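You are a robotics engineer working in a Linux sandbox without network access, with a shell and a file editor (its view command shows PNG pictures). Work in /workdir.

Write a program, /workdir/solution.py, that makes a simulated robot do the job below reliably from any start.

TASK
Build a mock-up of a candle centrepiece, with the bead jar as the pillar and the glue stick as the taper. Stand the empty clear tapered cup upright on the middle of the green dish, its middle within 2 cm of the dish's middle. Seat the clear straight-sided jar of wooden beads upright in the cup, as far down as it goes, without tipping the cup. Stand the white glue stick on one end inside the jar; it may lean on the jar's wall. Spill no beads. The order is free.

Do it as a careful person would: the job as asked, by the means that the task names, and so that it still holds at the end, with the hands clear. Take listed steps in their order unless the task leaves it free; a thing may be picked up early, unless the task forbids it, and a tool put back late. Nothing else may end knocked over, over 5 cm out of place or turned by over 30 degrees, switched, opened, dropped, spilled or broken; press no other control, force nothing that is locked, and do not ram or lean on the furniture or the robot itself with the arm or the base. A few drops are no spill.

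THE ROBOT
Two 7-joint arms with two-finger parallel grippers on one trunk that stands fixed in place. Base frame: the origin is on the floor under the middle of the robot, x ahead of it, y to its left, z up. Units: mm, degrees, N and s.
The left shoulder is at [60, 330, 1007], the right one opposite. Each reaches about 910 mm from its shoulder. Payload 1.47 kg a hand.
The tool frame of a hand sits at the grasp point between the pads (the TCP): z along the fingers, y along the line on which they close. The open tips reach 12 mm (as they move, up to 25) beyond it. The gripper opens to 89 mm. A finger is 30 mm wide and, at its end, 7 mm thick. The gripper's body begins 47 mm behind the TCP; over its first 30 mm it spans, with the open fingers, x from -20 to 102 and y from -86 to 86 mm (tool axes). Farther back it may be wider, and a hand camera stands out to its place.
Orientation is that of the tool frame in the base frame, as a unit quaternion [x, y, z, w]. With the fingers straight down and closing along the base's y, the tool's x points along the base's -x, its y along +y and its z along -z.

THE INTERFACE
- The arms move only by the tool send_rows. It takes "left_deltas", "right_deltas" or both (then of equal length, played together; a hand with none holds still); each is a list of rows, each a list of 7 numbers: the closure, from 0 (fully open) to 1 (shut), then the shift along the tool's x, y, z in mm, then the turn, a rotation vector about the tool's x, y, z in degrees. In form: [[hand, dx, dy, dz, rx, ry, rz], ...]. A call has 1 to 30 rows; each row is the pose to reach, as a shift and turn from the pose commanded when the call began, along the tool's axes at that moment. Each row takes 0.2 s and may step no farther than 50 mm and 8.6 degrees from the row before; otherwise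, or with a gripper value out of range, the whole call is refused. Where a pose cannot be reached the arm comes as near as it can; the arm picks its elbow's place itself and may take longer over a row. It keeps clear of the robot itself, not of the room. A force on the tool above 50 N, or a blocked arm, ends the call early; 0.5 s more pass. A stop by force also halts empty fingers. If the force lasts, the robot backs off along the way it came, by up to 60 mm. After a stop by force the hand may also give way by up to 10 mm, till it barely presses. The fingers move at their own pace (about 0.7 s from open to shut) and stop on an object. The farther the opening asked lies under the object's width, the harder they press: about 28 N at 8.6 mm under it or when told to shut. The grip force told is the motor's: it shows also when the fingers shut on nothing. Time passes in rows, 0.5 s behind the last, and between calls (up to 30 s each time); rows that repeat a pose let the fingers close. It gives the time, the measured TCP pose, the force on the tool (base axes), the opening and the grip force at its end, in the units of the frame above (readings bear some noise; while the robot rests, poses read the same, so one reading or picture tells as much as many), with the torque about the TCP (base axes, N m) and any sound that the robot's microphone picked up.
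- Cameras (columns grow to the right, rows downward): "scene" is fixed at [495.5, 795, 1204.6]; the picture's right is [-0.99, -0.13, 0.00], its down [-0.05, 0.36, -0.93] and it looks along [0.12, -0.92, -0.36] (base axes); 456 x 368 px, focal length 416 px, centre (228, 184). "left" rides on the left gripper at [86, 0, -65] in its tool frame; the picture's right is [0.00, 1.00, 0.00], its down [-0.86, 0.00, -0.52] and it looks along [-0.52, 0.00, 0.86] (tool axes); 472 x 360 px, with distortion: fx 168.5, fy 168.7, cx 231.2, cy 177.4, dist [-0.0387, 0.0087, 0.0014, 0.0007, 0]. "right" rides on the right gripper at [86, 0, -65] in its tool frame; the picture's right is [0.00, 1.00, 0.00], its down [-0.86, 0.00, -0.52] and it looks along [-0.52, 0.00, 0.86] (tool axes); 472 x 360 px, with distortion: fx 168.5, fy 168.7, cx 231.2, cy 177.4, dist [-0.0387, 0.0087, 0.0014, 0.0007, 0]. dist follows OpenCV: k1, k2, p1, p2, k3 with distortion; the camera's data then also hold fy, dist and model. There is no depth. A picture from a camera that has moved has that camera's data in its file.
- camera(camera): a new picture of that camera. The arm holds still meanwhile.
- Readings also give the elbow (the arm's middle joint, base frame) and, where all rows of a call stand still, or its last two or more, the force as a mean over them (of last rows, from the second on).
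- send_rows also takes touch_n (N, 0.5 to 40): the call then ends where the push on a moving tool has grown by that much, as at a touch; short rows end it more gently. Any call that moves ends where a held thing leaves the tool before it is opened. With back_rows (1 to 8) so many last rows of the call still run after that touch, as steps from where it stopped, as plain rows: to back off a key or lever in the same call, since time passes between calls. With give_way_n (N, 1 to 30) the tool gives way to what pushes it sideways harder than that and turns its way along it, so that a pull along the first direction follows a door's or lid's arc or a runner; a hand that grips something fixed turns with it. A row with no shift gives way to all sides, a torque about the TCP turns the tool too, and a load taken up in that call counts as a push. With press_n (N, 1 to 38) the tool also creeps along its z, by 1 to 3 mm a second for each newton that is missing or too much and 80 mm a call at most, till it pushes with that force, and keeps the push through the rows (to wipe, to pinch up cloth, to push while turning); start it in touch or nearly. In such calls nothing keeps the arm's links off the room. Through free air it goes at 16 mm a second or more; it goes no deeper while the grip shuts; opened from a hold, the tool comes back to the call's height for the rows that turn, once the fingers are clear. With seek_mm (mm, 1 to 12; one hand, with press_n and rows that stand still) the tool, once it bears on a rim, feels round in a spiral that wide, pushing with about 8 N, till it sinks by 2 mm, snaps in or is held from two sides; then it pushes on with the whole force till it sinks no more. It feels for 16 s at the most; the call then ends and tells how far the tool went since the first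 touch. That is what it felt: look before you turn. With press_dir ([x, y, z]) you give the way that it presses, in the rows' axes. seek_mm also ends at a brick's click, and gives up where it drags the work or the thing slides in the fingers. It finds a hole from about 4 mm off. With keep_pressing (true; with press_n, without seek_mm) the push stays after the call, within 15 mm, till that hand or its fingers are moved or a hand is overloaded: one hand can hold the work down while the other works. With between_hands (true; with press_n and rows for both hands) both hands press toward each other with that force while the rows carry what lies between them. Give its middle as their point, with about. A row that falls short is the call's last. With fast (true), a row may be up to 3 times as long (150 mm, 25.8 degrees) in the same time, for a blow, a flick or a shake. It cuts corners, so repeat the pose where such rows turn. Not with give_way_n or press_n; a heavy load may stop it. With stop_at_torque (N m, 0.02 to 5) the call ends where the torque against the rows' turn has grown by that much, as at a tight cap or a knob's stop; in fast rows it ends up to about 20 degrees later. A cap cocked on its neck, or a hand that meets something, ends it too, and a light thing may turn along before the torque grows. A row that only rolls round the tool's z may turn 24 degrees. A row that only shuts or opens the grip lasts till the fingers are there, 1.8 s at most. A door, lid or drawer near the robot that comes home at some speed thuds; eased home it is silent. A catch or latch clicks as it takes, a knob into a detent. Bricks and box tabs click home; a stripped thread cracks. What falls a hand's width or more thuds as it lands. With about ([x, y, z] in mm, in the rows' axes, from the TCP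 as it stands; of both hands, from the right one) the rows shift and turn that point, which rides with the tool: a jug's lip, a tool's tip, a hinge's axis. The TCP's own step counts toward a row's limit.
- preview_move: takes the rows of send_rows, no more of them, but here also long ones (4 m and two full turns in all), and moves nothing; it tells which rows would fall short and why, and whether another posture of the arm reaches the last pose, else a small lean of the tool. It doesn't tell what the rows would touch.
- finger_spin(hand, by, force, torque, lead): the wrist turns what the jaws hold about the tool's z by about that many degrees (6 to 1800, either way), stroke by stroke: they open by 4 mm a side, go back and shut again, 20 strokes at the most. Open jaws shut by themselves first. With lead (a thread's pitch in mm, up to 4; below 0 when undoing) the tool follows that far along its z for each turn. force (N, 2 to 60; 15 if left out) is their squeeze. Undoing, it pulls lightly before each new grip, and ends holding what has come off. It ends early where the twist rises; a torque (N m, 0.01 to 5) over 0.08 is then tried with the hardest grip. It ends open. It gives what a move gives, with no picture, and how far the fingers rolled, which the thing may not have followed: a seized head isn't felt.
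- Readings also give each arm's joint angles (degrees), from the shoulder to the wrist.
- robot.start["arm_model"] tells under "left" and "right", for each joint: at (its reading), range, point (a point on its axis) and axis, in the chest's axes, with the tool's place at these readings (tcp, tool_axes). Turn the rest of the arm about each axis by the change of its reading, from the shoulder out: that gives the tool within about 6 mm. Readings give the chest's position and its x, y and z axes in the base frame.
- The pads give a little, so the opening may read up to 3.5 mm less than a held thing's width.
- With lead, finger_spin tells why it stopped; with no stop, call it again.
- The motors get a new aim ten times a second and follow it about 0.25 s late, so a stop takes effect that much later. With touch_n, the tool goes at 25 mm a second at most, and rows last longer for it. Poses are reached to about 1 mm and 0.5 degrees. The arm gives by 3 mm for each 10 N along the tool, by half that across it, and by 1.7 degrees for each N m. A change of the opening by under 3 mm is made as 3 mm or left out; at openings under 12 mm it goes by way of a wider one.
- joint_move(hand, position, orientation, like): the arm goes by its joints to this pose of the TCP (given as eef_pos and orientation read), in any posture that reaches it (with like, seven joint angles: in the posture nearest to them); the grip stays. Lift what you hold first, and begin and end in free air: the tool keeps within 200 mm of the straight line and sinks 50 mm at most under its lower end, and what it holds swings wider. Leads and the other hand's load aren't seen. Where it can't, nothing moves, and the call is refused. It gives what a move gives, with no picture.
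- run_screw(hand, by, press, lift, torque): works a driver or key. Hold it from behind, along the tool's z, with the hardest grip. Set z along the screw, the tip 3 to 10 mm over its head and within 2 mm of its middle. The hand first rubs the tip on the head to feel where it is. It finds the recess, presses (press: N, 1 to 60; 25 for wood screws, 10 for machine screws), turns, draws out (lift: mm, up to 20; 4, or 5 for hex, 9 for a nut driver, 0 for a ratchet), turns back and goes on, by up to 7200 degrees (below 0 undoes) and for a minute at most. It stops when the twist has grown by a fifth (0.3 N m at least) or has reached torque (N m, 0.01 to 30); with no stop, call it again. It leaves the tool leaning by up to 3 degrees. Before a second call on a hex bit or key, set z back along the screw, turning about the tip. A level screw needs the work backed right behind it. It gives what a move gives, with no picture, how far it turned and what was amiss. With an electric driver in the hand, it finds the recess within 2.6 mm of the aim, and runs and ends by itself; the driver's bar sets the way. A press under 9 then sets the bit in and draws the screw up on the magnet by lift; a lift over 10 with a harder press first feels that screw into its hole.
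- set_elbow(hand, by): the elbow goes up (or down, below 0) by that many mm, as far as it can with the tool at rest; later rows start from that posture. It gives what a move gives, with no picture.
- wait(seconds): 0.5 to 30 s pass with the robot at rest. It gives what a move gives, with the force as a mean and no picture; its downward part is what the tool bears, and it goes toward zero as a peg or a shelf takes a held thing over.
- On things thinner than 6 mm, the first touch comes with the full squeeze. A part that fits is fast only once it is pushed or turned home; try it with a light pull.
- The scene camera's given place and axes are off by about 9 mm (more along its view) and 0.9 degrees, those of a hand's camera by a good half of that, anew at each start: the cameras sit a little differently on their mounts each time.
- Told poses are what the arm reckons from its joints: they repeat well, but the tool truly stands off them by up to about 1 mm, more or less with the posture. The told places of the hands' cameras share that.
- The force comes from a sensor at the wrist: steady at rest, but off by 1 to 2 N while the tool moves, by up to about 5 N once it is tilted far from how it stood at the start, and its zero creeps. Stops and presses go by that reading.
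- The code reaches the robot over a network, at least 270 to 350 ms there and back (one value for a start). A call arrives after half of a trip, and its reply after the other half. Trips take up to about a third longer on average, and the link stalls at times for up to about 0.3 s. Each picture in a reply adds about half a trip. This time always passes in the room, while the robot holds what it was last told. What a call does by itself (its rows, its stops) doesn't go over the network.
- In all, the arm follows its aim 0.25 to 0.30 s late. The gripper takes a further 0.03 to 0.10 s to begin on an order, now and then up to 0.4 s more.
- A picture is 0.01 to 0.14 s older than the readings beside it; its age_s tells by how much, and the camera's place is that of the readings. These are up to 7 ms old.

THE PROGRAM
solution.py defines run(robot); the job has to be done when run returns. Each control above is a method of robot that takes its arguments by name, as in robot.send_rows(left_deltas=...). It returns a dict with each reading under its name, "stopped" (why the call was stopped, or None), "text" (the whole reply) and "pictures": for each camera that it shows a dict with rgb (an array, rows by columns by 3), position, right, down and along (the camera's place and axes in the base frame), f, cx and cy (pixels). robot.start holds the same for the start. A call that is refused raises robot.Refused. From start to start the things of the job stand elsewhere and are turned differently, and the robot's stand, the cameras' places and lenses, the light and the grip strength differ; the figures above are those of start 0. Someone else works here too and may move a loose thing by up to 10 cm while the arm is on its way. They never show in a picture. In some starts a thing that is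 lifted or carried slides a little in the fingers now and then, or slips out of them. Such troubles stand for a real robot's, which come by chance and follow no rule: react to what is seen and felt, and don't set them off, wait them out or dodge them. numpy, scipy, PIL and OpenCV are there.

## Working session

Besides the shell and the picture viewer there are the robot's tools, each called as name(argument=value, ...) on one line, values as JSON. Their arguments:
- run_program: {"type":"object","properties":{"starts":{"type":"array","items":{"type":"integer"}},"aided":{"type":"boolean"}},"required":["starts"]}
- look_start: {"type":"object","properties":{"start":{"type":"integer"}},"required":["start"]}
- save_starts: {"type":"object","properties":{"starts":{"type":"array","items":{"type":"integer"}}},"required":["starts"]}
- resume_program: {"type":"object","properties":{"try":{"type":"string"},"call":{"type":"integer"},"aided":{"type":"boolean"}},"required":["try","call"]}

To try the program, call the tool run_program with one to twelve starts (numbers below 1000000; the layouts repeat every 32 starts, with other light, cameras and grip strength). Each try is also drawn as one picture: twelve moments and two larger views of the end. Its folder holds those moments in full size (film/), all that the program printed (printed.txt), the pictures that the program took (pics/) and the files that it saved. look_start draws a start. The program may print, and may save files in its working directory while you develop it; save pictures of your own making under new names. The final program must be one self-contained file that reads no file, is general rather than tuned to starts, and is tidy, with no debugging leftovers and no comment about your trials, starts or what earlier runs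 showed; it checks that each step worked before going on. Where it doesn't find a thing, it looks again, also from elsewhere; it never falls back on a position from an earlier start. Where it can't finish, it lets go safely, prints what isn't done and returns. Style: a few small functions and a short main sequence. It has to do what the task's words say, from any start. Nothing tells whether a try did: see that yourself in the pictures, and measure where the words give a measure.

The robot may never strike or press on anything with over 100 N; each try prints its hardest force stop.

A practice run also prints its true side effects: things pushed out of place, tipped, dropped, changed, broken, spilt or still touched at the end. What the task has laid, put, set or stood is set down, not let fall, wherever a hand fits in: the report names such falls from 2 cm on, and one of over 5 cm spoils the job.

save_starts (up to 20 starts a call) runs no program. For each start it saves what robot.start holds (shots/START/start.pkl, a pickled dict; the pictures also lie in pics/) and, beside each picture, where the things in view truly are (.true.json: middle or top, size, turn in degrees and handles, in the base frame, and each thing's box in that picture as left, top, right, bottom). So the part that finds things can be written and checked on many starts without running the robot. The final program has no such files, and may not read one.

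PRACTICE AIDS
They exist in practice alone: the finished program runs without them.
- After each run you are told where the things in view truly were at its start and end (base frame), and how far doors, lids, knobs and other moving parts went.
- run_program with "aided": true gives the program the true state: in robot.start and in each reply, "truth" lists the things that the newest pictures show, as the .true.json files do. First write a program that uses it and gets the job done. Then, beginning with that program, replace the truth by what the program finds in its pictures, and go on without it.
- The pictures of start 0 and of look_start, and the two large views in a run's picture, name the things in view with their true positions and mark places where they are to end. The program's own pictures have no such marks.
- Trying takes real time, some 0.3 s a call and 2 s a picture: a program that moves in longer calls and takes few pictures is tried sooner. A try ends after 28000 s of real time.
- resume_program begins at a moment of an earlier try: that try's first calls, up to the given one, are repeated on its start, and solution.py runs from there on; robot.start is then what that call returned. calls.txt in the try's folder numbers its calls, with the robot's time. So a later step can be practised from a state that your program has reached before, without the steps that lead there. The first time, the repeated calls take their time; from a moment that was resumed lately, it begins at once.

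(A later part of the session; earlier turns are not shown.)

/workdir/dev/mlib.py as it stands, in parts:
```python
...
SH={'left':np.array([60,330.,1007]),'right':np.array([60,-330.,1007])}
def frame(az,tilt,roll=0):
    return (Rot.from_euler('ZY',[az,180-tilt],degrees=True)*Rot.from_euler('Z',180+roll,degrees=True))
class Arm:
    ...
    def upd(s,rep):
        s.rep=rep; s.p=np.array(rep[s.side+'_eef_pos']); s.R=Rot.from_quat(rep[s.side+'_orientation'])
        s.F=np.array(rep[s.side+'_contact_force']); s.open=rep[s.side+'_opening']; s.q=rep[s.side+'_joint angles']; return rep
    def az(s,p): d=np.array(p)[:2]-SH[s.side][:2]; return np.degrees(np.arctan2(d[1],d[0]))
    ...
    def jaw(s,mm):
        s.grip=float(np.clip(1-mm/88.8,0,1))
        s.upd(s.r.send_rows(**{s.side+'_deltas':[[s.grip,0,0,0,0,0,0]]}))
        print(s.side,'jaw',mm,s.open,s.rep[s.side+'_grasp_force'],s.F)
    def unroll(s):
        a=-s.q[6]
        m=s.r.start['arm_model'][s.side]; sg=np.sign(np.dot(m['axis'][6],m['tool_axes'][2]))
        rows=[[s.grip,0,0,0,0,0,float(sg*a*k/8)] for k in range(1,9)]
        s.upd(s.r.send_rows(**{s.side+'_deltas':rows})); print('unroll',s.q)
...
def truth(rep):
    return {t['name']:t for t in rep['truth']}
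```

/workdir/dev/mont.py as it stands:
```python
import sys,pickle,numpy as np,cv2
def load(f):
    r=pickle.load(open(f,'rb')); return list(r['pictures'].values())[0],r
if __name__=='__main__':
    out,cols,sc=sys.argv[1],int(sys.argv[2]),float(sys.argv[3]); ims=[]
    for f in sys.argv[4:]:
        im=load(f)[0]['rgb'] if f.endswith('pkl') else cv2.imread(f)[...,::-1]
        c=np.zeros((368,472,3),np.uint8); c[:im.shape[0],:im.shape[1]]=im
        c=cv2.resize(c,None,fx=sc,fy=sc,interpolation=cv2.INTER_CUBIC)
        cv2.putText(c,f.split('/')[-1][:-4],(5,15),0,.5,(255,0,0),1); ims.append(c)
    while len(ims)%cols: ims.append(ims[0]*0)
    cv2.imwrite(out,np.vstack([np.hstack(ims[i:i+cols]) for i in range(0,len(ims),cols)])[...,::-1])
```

run_program(starts=[2], aided=true)

```text
start 2: the program ran to its end; ended at 114 s after 77 calls; force stops 0; side effects: none; picture: runs/005_start2/film.png
truly, at the start (base frame, mm): rinsing cup middle [655.0, 2.0, 805.0], turned 141.0 degrees; green dish middle [686.0, 205.0, 773.0], turned -90.0 degrees; bead jar middle [721.0, -144.0, 803.0], turned 126.0 degrees; glue stick middle [630.0, -200.0, 765.0], turned 0.0 degrees
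truly, at the end (base frame, mm): rinsing cup middle [688.0, 206.0, 809.0], turned 157.0 degrees; green dish middle [686.0, 205.0, 773.0], turned -90.0 degrees; bead jar middle [685.0, 205.0, 841.0], turned 152.0 degrees; glue stick middle [672.0, 191.0, 861.0], turned 20.0 degrees; black gem middle [882.0, 155.0, 767.0], turned 67.0 degrees; orange gem middle [880.0, 192.0, 767.0], turned 91.0 degrees; black gem middle [902.0, 181.0, 767.0], turned -136.0 degrees; blue dish middle [905.0, 175.0, 773.0], turned -90.0 degrees; orange gem middle [909.0, 159.0, 767.0], turned -83.0 degrees; clear gem middle [886.0, 38.0, 767.0], turned 154.0 degrees; clear gem middle [878.0, 13.0, 767.0], turned -137.0 degrees; blue gem middle [913.0, 202.0, 767.0], turned -90.0 degrees; black gem middle [929.0, 173.0, 767.0], turned 165.0 degrees; white dish middle [905.0, 25.0, 773.0], turned -90.0 degrees; clear gem middle [914.0, 43.0, 767.0], turned -67.0 degrees; clear gem middle [907.0, 21.0, 767.0], turned -133.0 degrees
.0, 888.0]), ('glue ', [630.0, -200.0, 765.0], 90, [759.0, 772.0])]
left go [ 450  400 1080] err [0.6 0.6 0.1] 0.31 F [-0.4  0.3 -0.5] open 88.5 q [ -6 -39  -4 144  -4  45   2] None t 76.2 2.9s
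right go [ 620 -220  900] err [ 0.2  0.8 -0.2] 0.41 F [ 0.2 -0.2  0.1] open 88.8 q [ 31  10 -20 129 -13  12  24] None t 78.5 2.8s
right go [ 630. -165.  865.] err [0.  0.2 0.1] 0.16 F [ 0.  -0.2  0. ] open 88.8 q [ 11  29   7  94  -4  56 -72] None t 82.3 3.9s
right jaw 40 39.6 0.0 [ 0.1 -0.3  0. ]
right go [ 630. -165.  805.] err [-0.1 -0.5  0.1] 0.41 F [-0.1 -0.2  0. ] open 39.6 q [ 11  34   6  97  -5  49 -71] None t 85.7 2.0s
right jaw 20 19.5 0.1 [-0.1 -0.1  0.1]
right go [ 630. -165.  770.] err [ 0.6  0.2 15.4] 0.23 F [-0.4 -0.3  0.9] open 19.5 q [ 11  37   6  97  -5  47 -70] stopped in row 1 (right hand): the force on the tool changed by as much as was asked; the commanded pose now lies on the row's line, as far along as the tool got t 89.6 2.0s
right go [ 630.6 -164.8  787.4] err [-0.2 -0.1 -0.2] 0.49 F [0.  0.  0.1] open 19.5 q [ 11  36   6  97  -5  47 -71] None t 91.2 1.2s
right jaw 3 10.8 18.6 [-0.1  0.   0. ]
right go [ 630.5 -165.   847.2] err [-0.8 -0.2  0.3] 0.36 F [ 0.  -0.3 -0.3] open 10.8 q [ 10  31   7  96  -4  54 -71] None t 94.8 3.3s
   T [('rinsi', [688.0, 206.0, 809.0], 0, [764.0, 854.0]), ('bead ', [685.0, 205.0, 841.0], 5, [795.0, 888.0]), ('glue ', [630.0, -201.0, 826.0], 90, [819.0, 833.0])]
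right go [ 560  -50 1050] err [-0.5  0.8 -0.6] 0.32 F [ 0.1  0.1 -0.1] open 10.8 q [ 12  -6  18 129  36  15 -42] None t 98.1 5.2s
right go [ 671.6  192.7 1000. ] err [ 0.3  0.4 -1.3] 0.44 F [0.1 0.1 0. ] open 10.8 q [ 11  71  59  82   0 -48 -54] None t 102.0 6.8s
   T [('rinsi', [688.0, 206.0, 809.0], 0, [764.0, 854.0]), ('bead ', [685.0, 205.0, 841.0], 5, [795.0, 888.0]), ('glue ', [688.0, 207.0, 963.0], 180, [913.0, 1013.0])]
right go [671.6 192.7 925. ] err [ 0.4 -1.5  0.9] 0.25 F [ 0.3  0.1 -0.2] open 10.8 q [ 13  80  56  78 -10 -50 -49] None t 108.7 7.6s
   T [('rinsi', [688.0, 206.0, 809.0], 0, [764.0, 854.0]), ('bead ', [685.0, 205.0, 841.0], 5, [795.0, 888.0]), ('glue ', [688.0, 205.0, 891.0], 180, [841.0, 941.0])]
right jaw 30 29.7 0.1 [ 0.1  0.1 -0.1]
right go [626.4 152.3 925.8] err [ 0.6 -0.4  0.3] 0.08 F [0.1 0.1 0. ] open 29.7 q [  4  75  57  98 -10 -60 -50] None t 113.1 3.7s
   T [('rinsi', [688.0, 206.0, 809.0], 0, [764.0, 854.0]), ('bead ', [685.0, 205.0, 841.0], 5, [795.0, 888.0]), ('glue ', [672.0, 191.0, 861.0], 156, [812.0, 909.0])]
```

```bash
cd /workdir; head -33 runs/005_start2/printed.txt | cut -c1-190; R=runs/005_start2; python3 dev/mont.py dev/m.png 4 1 $R/{l_survey,r_survey,l_cup0,l_cup1,l_cup2,l_cup3,l_cup4,l_cup5,l_cup6,l_cup7,l_cup8,s_cup5}.pkl;  python3 dev/mont.py dev/m2.png 4 1 $R/{l_jar0,l_jar1,l_jar2,l_jar4,l_jar5,l_jar6,l_jar7,l_jar8,l_jar9,s_jar7,r_st0,r_st1,r_st2,r_st5,r_st6,r_st8}.pkl
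```

```text
unroll [28.6, -22.4, 2.5, 116.5, 1.0, 86.1, -8.0]
unroll [41.6, -28.9, -20.8, 122.6, -9.8, 84.9, -16.5]
left go [ 600  200 1050] err [ 0.6 -1.4  1.2] 0.37 F [0.2 0.  0. ] open 88.8 q [ 18  -6  -5 121  -1  35   0] None t 7.2 1.8s
right go [ 600 -250 1050] err [-0.3  0.7  1.7] 0.12 F [0.4 0.1 0.2] open 88.8 q [ 34  -8 -25 123  -6  35   4] None t 9.7 2.2s
right go [ 480 -350 1050] err [ 0.7 -0.7 -1.8] 0.44 F [0.4 0.  0.1] open 88.8 q [ 24 -36 -24 144 -21  40  12] None t 12.0 1.8s
left go [605.5  29.3 931.6] err [ 1.2  0.8 -0.5] 0.31 F [0.1 0.1 0. ] open 88.8 q [ 29  15   0 128  -2  -8   2] None t 14.9 3.0s
left go [611.7  25.9 884.5] err [-0.2 -0.9  0. ] 0.29 F [0.5 0.2 0. ] open 88.8 q [ 29  22   0 127  -2 -14   2] None t 17.5 2.6s
left go [655.   2. 835.] err [-0.6  0.3  0.5] 0.29 F [ 0.1 -0.1 -0.1] open 88.8 q [ 29  36   0 115  -2 -15   2] None t 21.7 4.1s
left jaw 76 83.1 22.0 [-0.5 -0.2  2.3]
left go [655.   2. 880.] err [-0.2 -0.2 -0.8] 0.24 F [-0.1 -0.3 -1. ] open 83.1 q [ 29  30   0 115  -2 -10   2] None t 25.9 3.6s
   T [('rinsi', [655.0, 1.0, 848.0], 1, [802.0, 894.0]), ('bead ', [721.0, -144.0, 803.0], 0, [760.0, 845.0]), ('glue ', [630.0, -200.0, 765.0], 90, [759.0, 772.0])]
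left go [686. 205. 880.] err [ 0.4 -0.2  0.1] 0.16 F [ 0.1 -0.1 -0.4] open 83.1 q [ 11  24   0 125  -2 -14   2] None t 29.6 3.6s
left go [686. 205. 832.] err [0.3 0.1 8.8] 0.15 F [0.1 0.2 0.4] open 83.1 q [ 12  30  -1 124  -2 -19   2] stopped in row 2 (left hand): the force on the tool changed by as much as was asked;
   T [('rinsi', [687.0, 205.0, 809.0], 1, [764.0, 855.0]), ('bead ', [721.0, -144.0, 803.0], 0, [760.0, 845.0]), ('glue ', [630.0, -200.0, 765.0], 90, [759.0, 772.0])]
left jaw 88.8 88.8 0.2 [0.1 0.3 0.2]
left go [637.9 214.9 890.3] err [-1.1 -0.2 -0.9] 0.16 F [-0.4 -0.3 -0.3] open 88.8 q [ 12  16  -1 136  -2 -17   2] None t 37.1 1.8s
left go [636.8 214.7 969.4] err [ 0.4 -0.5  0.5] 0.44 F [-0.1  0.3 -0.2] open 88.8 q [ 18   4  -7 134  -2  -4   2] None t 39.4 1.8s
   T [('rinsi', [686.0, 205.0, 809.0], 0, [764.0, 854.0]), ('bead ', [721.0, -144.0, 803.0], 0, [760.0, 845.0]), ('glue ', [630.0, -200.0, 765.0], 90, [759.0, 772.0])]
left go [ 675.  -111.   949.6] err [1.6 0.8 0.5] 0.38 F [-0.2 -0.3  0. ] open 88.8 q [33 35  3 92 -6  8  5] None t 43.4 3.3s
left go [ 680.8 -115.2  882.5] err [-0.4 -0.7 -0.4] 0.23 F [ 0.2 -0.1 -0.1] open 88.8 q [34 43  2 92 -6  1  5] None t 46.0 3.0s
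left go [ 721. -144.  833.] err [-0.9 -0.4  0.1] 0.3 F [-0.2  0.2  0. ] open 88.8 q [34 58  2 73 -6  4  4] None t 50.1 4.5s
left jaw 60 67.2 22.1 [-0.3  0.   0. ]
left go [ 721. -144.  948.] err [-0.5 -0.5 -0.3] 0.5 F [ 0.1  0.1 -1. ] open 67.2 q [34 47  2 73 -6 15  4] None t 55.2 4.6s
   T [('rinsi', [686.0, 205.0, 809.0], 0, [764.0, 854.0]), ('bead ', [721.0, -145.0, 917.0], 0, [874.0, 959.0]), ('glue ', [630.0, -200.0, 765.0], 90, [759.0, 772.0])]
left go [668.4 116.7 948. ] err [ 1.4  1.  -0.1] 0.33 F [-0.1 -0.1 -0.9] open 67.2 q [ 43  18 -25 122 -10  -3  20] None t 59.5 6.8s
left go [686. 205. 948.] err [ 0.1 -0.4  0.8] 0.25 F [ 0.   0.1 -0.9] open 67.2 q [ 10  15   0 124  -6  -4   5] None t 62.2 3.7s
left go [686. 205. 853.] err [ 0.2 -0.7 24.8] 0.16 F [-0.4 -0.3  0.2] open 67.2 q [ 13  24  -3 125  -5 -14   5] stopped in row 3 (left hand): the force on the tool changed by as much as was 
   T [('rinsi', [687.0, 205.0, 809.0], 0, [764.0, 855.0]), ('bead ', [687.0, 204.0, 847.0], 0, [804.0, 889.0]), ('glue ', [630.0, -200.0, 765.0], 90, [759.0, 772.0])]
left jaw 88.8 88.5 0.1 [ 0.  -0.2  0. ]
left go [637.7 214.1 927.4] err [-0.1  0.5 -0.3] 0.29 F [-0.2 -0.2 -0.8] open 88.5 q [ 11  10  -1 135  -6 -10   6] None t 71.7 2.6s
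left go [637.6 214.6 987.1] err [-0.3 -0.4  0.6] 0.08 F [0.4 0.2 0.2] open 88.5 q [  6   2   5 133  -3   0   2] None t 73.5 2.0s
   T [('rinsi', [688.0, 206.0, 809.0], 0, [764.0, 854.0]), ('bead ', [685.0, 205.0, 841.0], 5, [795.0, 888.0]), ('glue ', [630.0, -200.0, 765.0], 90, [759.0, 772.0])]
left go [ 450  400 1080] err [0.6 0.6 0.1] 0.31 F [-0.4  0.3 -0.5] open 88.5 q [ -6 -39  -4 144  -4  45   2] None t 76.2 2.9s
```

View /workdir/dev/m.png

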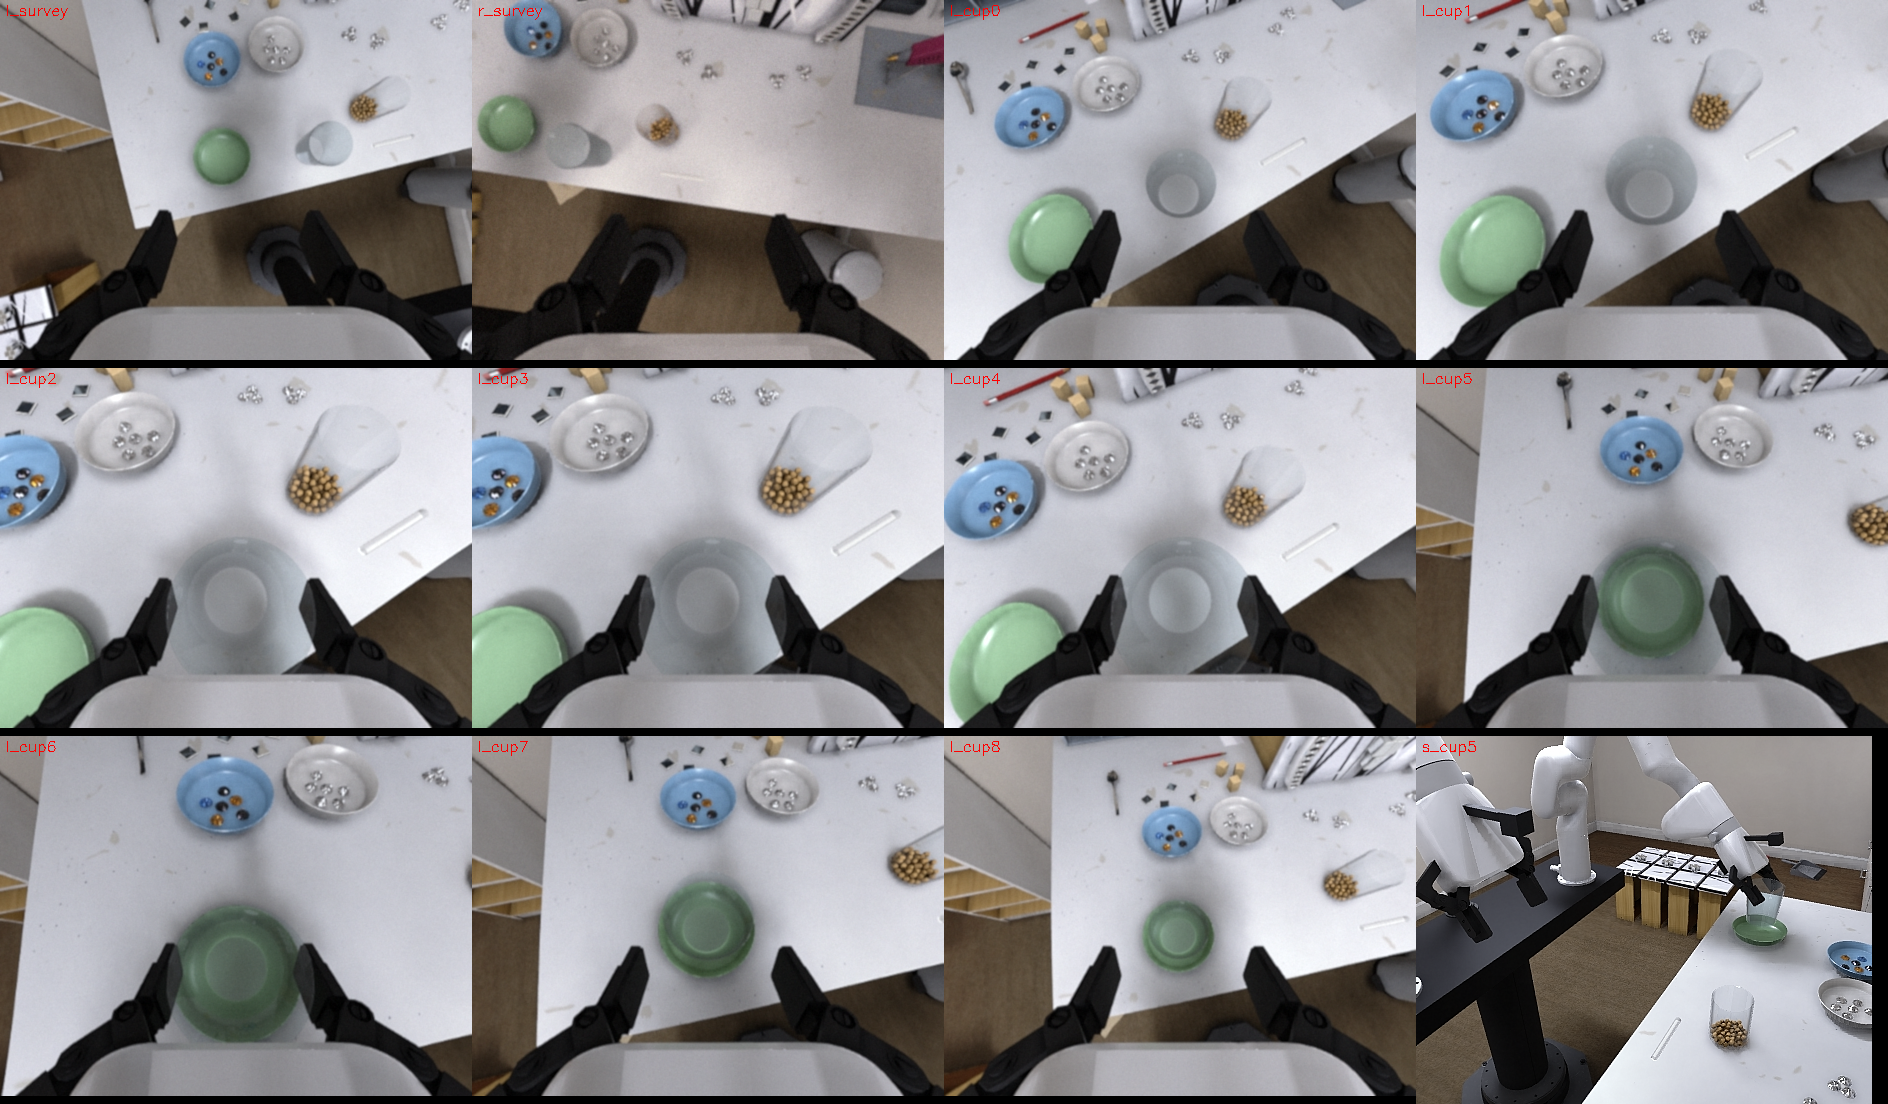

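View /workdir/dev/m2.png

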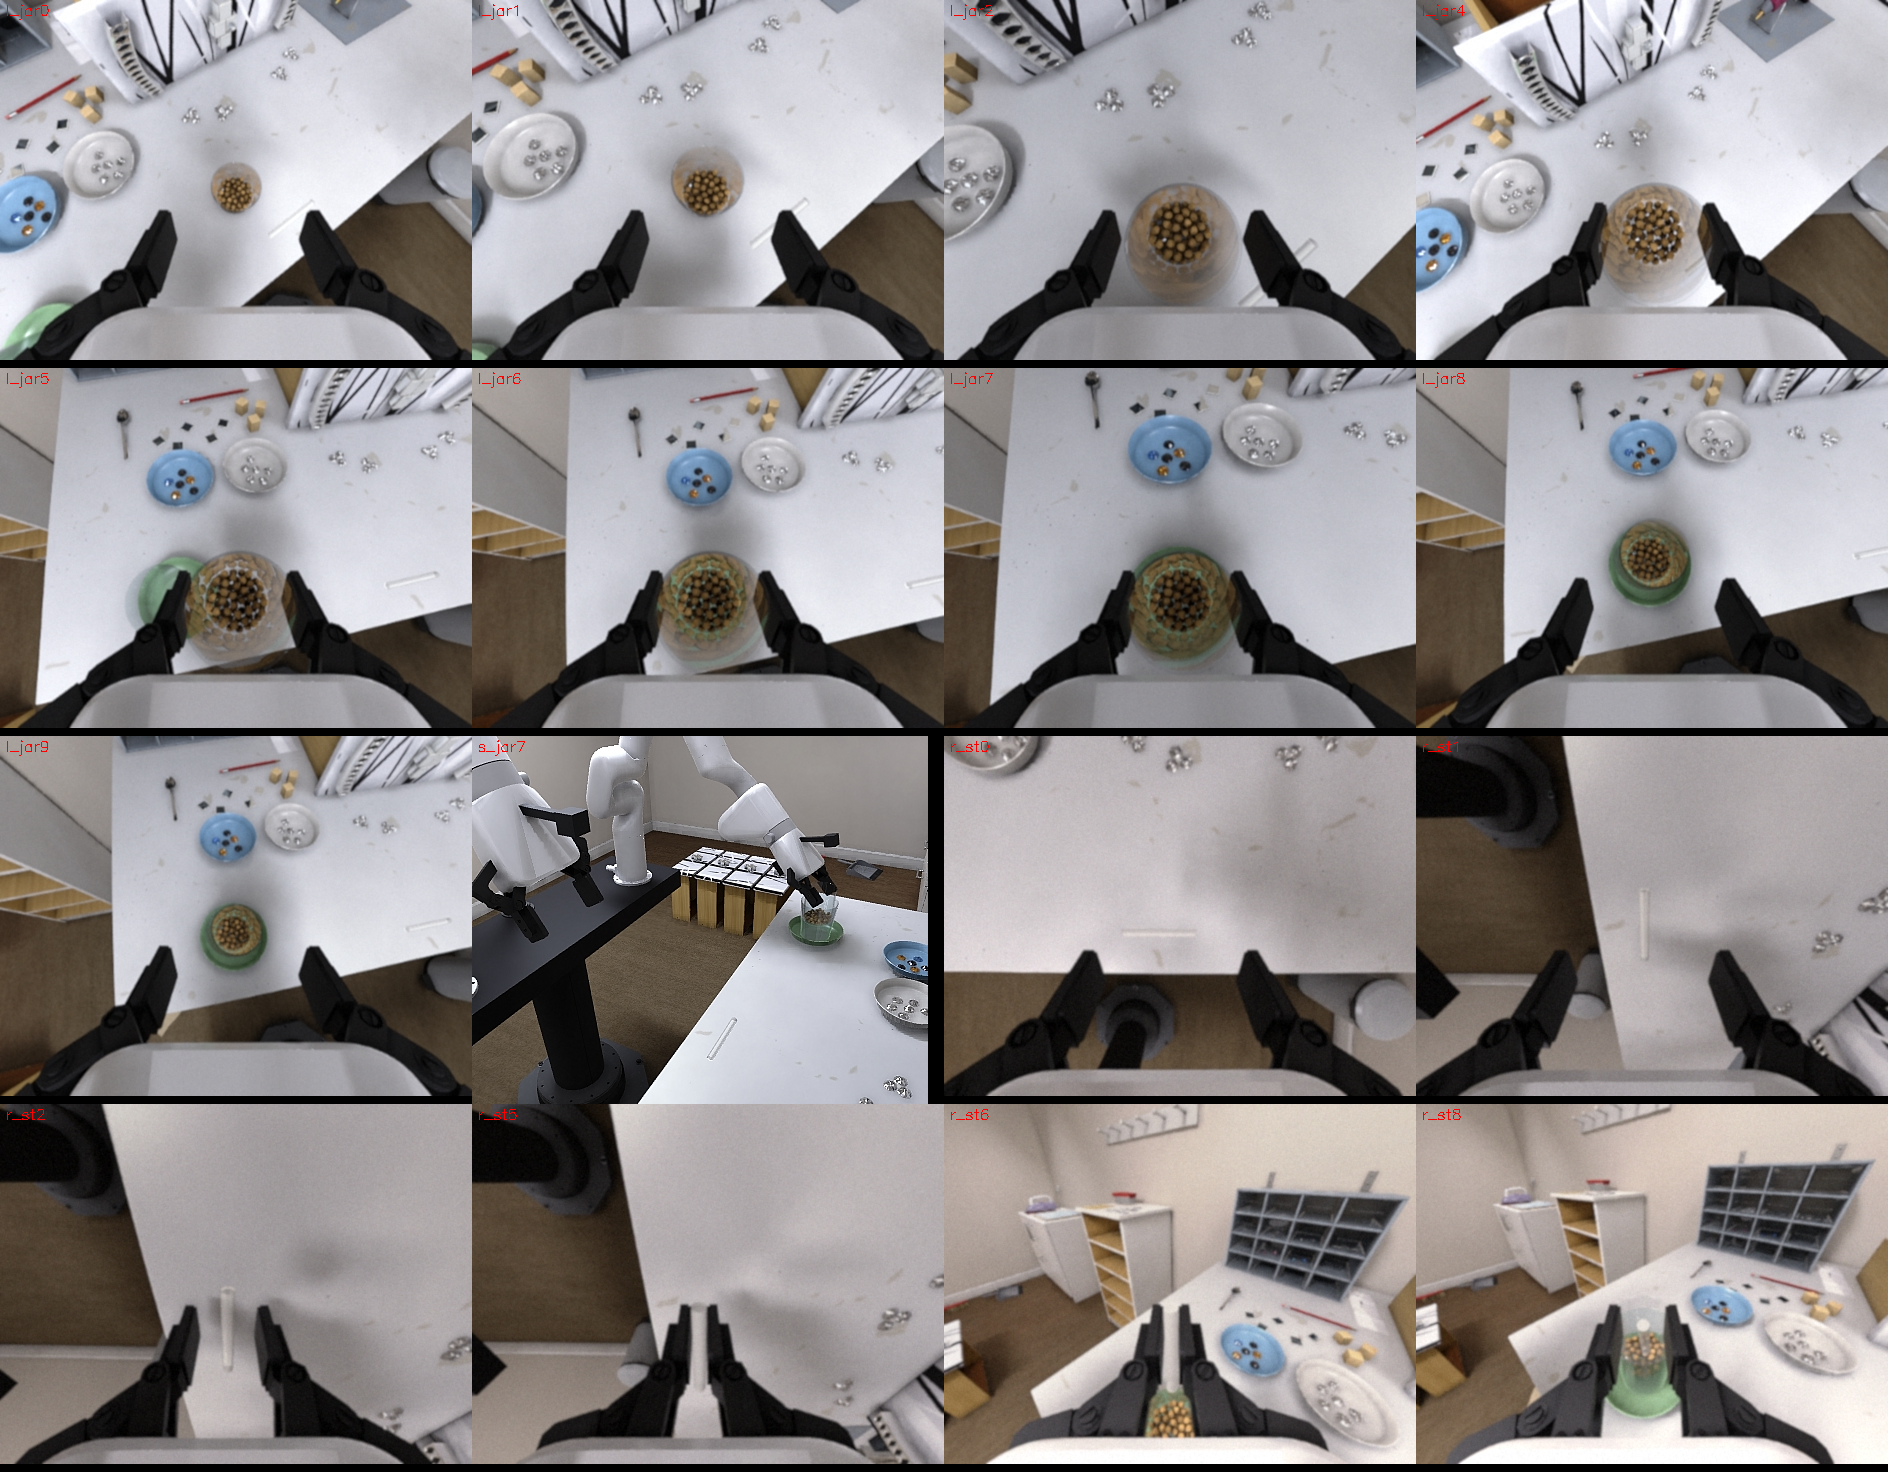

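```bash
cd /workdir
cat dev/mlib.py > solution.py; cat >> solution.py <<'E'
Z=np.array([0,0,1.])
N={'cup':'rinsing cup','jar':'bead jar','dish':'green dish','stick':'glue stick'}
class W: pass
def note(A):
    for k,t in truth(A.rep).items():
        for a,b in N.items():
            if b==k: W.T[a]=t
def pos(k): return np.array(W.T[k]['centre'])
def snap(A,name,cam=None):
    W.n+=1; r=A.snap('%02d_%s_%s'%(W.n,(cam or A.side)[0],name),cam)
    for k,t in truth(r).items():
        for a,b in N.items():
            if b==k:
                if a in W.T and a!=W.held and np.linalg.norm(pos(a)-t['centre'])>4: print('!!MOVED',name,a,pos(a),t['centre'],t['tilt'],W.T[a]['yaw'],t['yaw'])
                W.T[a]=t
def go(A,*a,**k):
    old={k:pos(k) for k in W.T}
    A.go(*a,**k); note(A)
    for k in old:
        if k!=W.held and np.linalg.norm(old[k]-pos(k))>4: print('!!MOVED',k,old[k],pos(k),W.T[k]['tilt'],W.T[k]['yaw'])
    if W.held:
        rel=A.R.inv().apply(pos(W.held)-A.p); print('     rel',W.held,rel.round(1),'tilt',W.T[W.held]['tilt'])
        if W.rel is None: W.rel=rel
        if np.linalg.norm(rel-W.rel)>2.5: print('!!SLID',W.held,(rel-W.rel).round(1),'tilt',W.T[W.held]['tilt'],'open',A.open,A.rep['stopped']); W.rel=rel
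    if A.rep['stopped'] and 'as much as was asked' not in A.rep['stopped']:
        print('!!STOP',A.rep['stopped'])
        if W.held:
            A.upd(W.robot.wait(seconds=1.5)); snap(A,'lost'); snap(A,'lost','scene'); print('!!LOST',W.held,W.T[W.held]); W.held=None; raise Lost
class Lost(Exception): pass
def dist(A,p): return np.linalg.norm(np.array(p)[:2]-SH[A.side][:2])
def park(A):
    s=1 if A.side=='left' else -1
    if A.p[2]<990: go(A,[*A.p[:2],1000])
    go(A,[450,420*s,1060],frame(10*s,30))
def use(A):
    if W.cur is not None and W.cur is not A: park(W.cur)
    W.cur=A
def pick(A,k):
    use(A); h={'cup':75,'jar':73}[k]
    for i in range(4):
        c=pos(k); F=frame(A.az(c),45); z=F.apply(Z); g=np.r_[c[:2],760+h]
        if A.p[2]<940: go(A,[*A.p[:2],950])
        go(A,g-z*80+Z*60,F); snap(A,k+'_far')
        if np.linalg.norm(pos(k)-c)>3: continue
        go(A,g-z*70,F); snap(A,k+'_near')
        if np.linalg.norm(pos(k)-c)>3: continue
        go(A,g,F,touch_n=4); snap(A,k+'_at')
        if np.linalg.norm(pos(k)-c)>5: go(A,g-z*70,F); continue
        break
    A.jaw(0); W.held=k; W.rel=None; go(A,A.p,hold=1); snap(A,k+'_shut')
def put(A,k,xy,z0,lift,name):
    p=A.p.copy(); h={'cup':75,'jar':73}[k]
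    other='jar' if k=='cup' else 'cup'
    o=pos(other)[:2]; d=xy-p[:2]; t=np.clip((o-p[:2])@d/(d@d),0,1)
    if np.linalg.norm(p[:2]+t*d-o)<135: lift=112
    go(A,[*p[:2],760+h+lift],step=25); snap(A,k+'_up')
    F=frame(A.az(xy),45); b=F.apply(Z)*[1,1,0]*1.414
    if name!='relay':
        go(A,np.r_[xy,760+h+lift]-b*110,F,step=25); snap(A,k+'_before')
        xy=pos(name)[:2]
    go(A,np.r_[xy,760+h+lift],F,step=25); snap(A,k+'_over')
    go(A,np.r_[xy,z0+h-8],F,touch_n=4); snap(A,k+'_down')
    if name=='cup':
        print('SEAT0',W.T['jar'],W.T['cup'])
        go(A,A.p-Z*12,F,touch_n=8); print('SEAT1',W.T['jar'],W.T['cup'])
    W.held=None; A.jaw(88.8); note(A)
    go(A,A.p-F.apply(Z)*70,F,step=15); snap(A,k+'_left'); go(A,A.p+Z*70); snap(A,k+'_left2')
    print('PUT',k,W.T[k])
def free(k):
    best=None
    for x in range(600,760,10):
        for y in range(-150,151,10):
            p=np.array([x,y]); 
            if x<W.edge+70 or max(dist(W.L,p),dist(W.R,p))>(780 if k!='stick' else 740): continue
            s=min(200,*[np.linalg.norm(p-pos(o)[:2]) for o in N if o!=k])-0.05*np.linalg.norm(p-pos(k)[:2])
            if best is None or s>best[0]: best=(s,p)
    return best[1].astype(float)
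def bring(k,to):
    arms=[A for A in (W.L,W.R) if dist(A,pos(k))<850 and dist(A,pos(to))<850]
    if not arms:
        pick(W.R,k); put(W.R,k,free(k),760,12,'relay'); arms=[W.L]
    A=min(arms,key=lambda A:max(dist(A,pos(k)),dist(A,pos(to))))
    pick(A,k); put(A,k,pos(to)[:2],764 if k=='cup' else 790,40 if k=='cup' else 112,to)
def pick_stick(A,yaw):
    use(A)
    for i in range(3):
        c=pos('stick'); u=np.array([np.cos(np.radians(yaw)),np.sin(np.radians(yaw)),0])
        if A.p[2]<940: go(A,[*A.p[:2],980])
        F=frame(A.az(c),30); go(A,np.r_[c[:2],960]-F.apply(Z)*[1,1,0]*180,F); snap(A,'stick_far')
        F=frame(yaw,0); g=np.r_[c[:2],786]+u*47
        go(A,g+Z*110,F); snap(A,'stick_mid'); A.jaw(40)
        go(A,g+Z*35,F); snap(A,'stick_near')
        if np.linalg.norm(pos('stick')-c)<3: break
    A.jaw(24); go(A,g-Z*8,F,touch_n=3); go(A,A.p+Z*2,F); A.jaw(0); W.held='stick'; W.rel=None; go(A,A.p,hold=1)
    go(A,A.p+Z*15); snap(A,'stick_up')
def stick():
    A=W.R; pick_stick(A,90)
    if dist(A,pos('jar'))>850:
        p=free('stick'); F=frame(150 if 0 else 20,0); u=F.apply([1,0,0]); p=np.r_[p,0]
        g=np.r_[W.edge+110,20,800.]
        go(A,g,F,step=25); go(A,g-Z*20,F,touch_n=3); W.held=None; A.jaw(24); go(A,A.p+Z*60); snap(A,'stick_laid'); A.jaw(88.8)
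        A=W.L; pick_stick(A,20)
    j=pos('jar'); az=A.az(j); F=frame(az,90); z=F.apply(Z)
    go(A,[*A.p[:2],900]); 
    go(A,np.r_[j[:2],1005]-z*150,frame(az,45)); snap(A,'stick_way'); 
    go(A,np.r_[j[:2],1005]-z*110,F); snap(A,'stick_before'); snap(A,'stick_before','scene')
    go(A,np.r_[j[:2],1005]-z*19,F); snap(A,'stick_over')
    go(A,np.r_[j[:2],904]-z*19,F,touch_n=4); snap(A,'stick_down'); print('STICK',W.T['stick'],W.T['jar'])
    W.held=None; A.jaw(40); go(A,A.p+Z*50,step=15); A.jaw(88.8); go(A,np.r_[j[:2],1010]-z*60,frame(az,45)); snap(A,'end'); snap(A,'end','scene')
def run(robot):
    W.robot=robot; W.n=0; W.T={}; W.held=None; W.cur=None
    W.L=L=Arm(robot,'left'); W.R=R=Arm(robot,'right'); note(L)
    W.edge=pos('stick')[0]-55
    L.unroll(); R.unroll()
    for A,s in ((L,1),(R,-1)):
        go(A,[520,200*s,1000],frame(0,30)); snap(A,'survey')
    for A,s in ((L,1),(R,-1)):
        go(A,[700,260*s,1000],frame(0,30)); snap(A,'calib'); park(A)
    try:
        bring('cup','dish'); bring('jar','cup'); stick()
    except Lost: pass
    for k in N: print('END',k,W.T[k]['centre'],W.T[k]['tilt'],W.T[k]['foot_top_z'])
E
```

```text
(no output)
```

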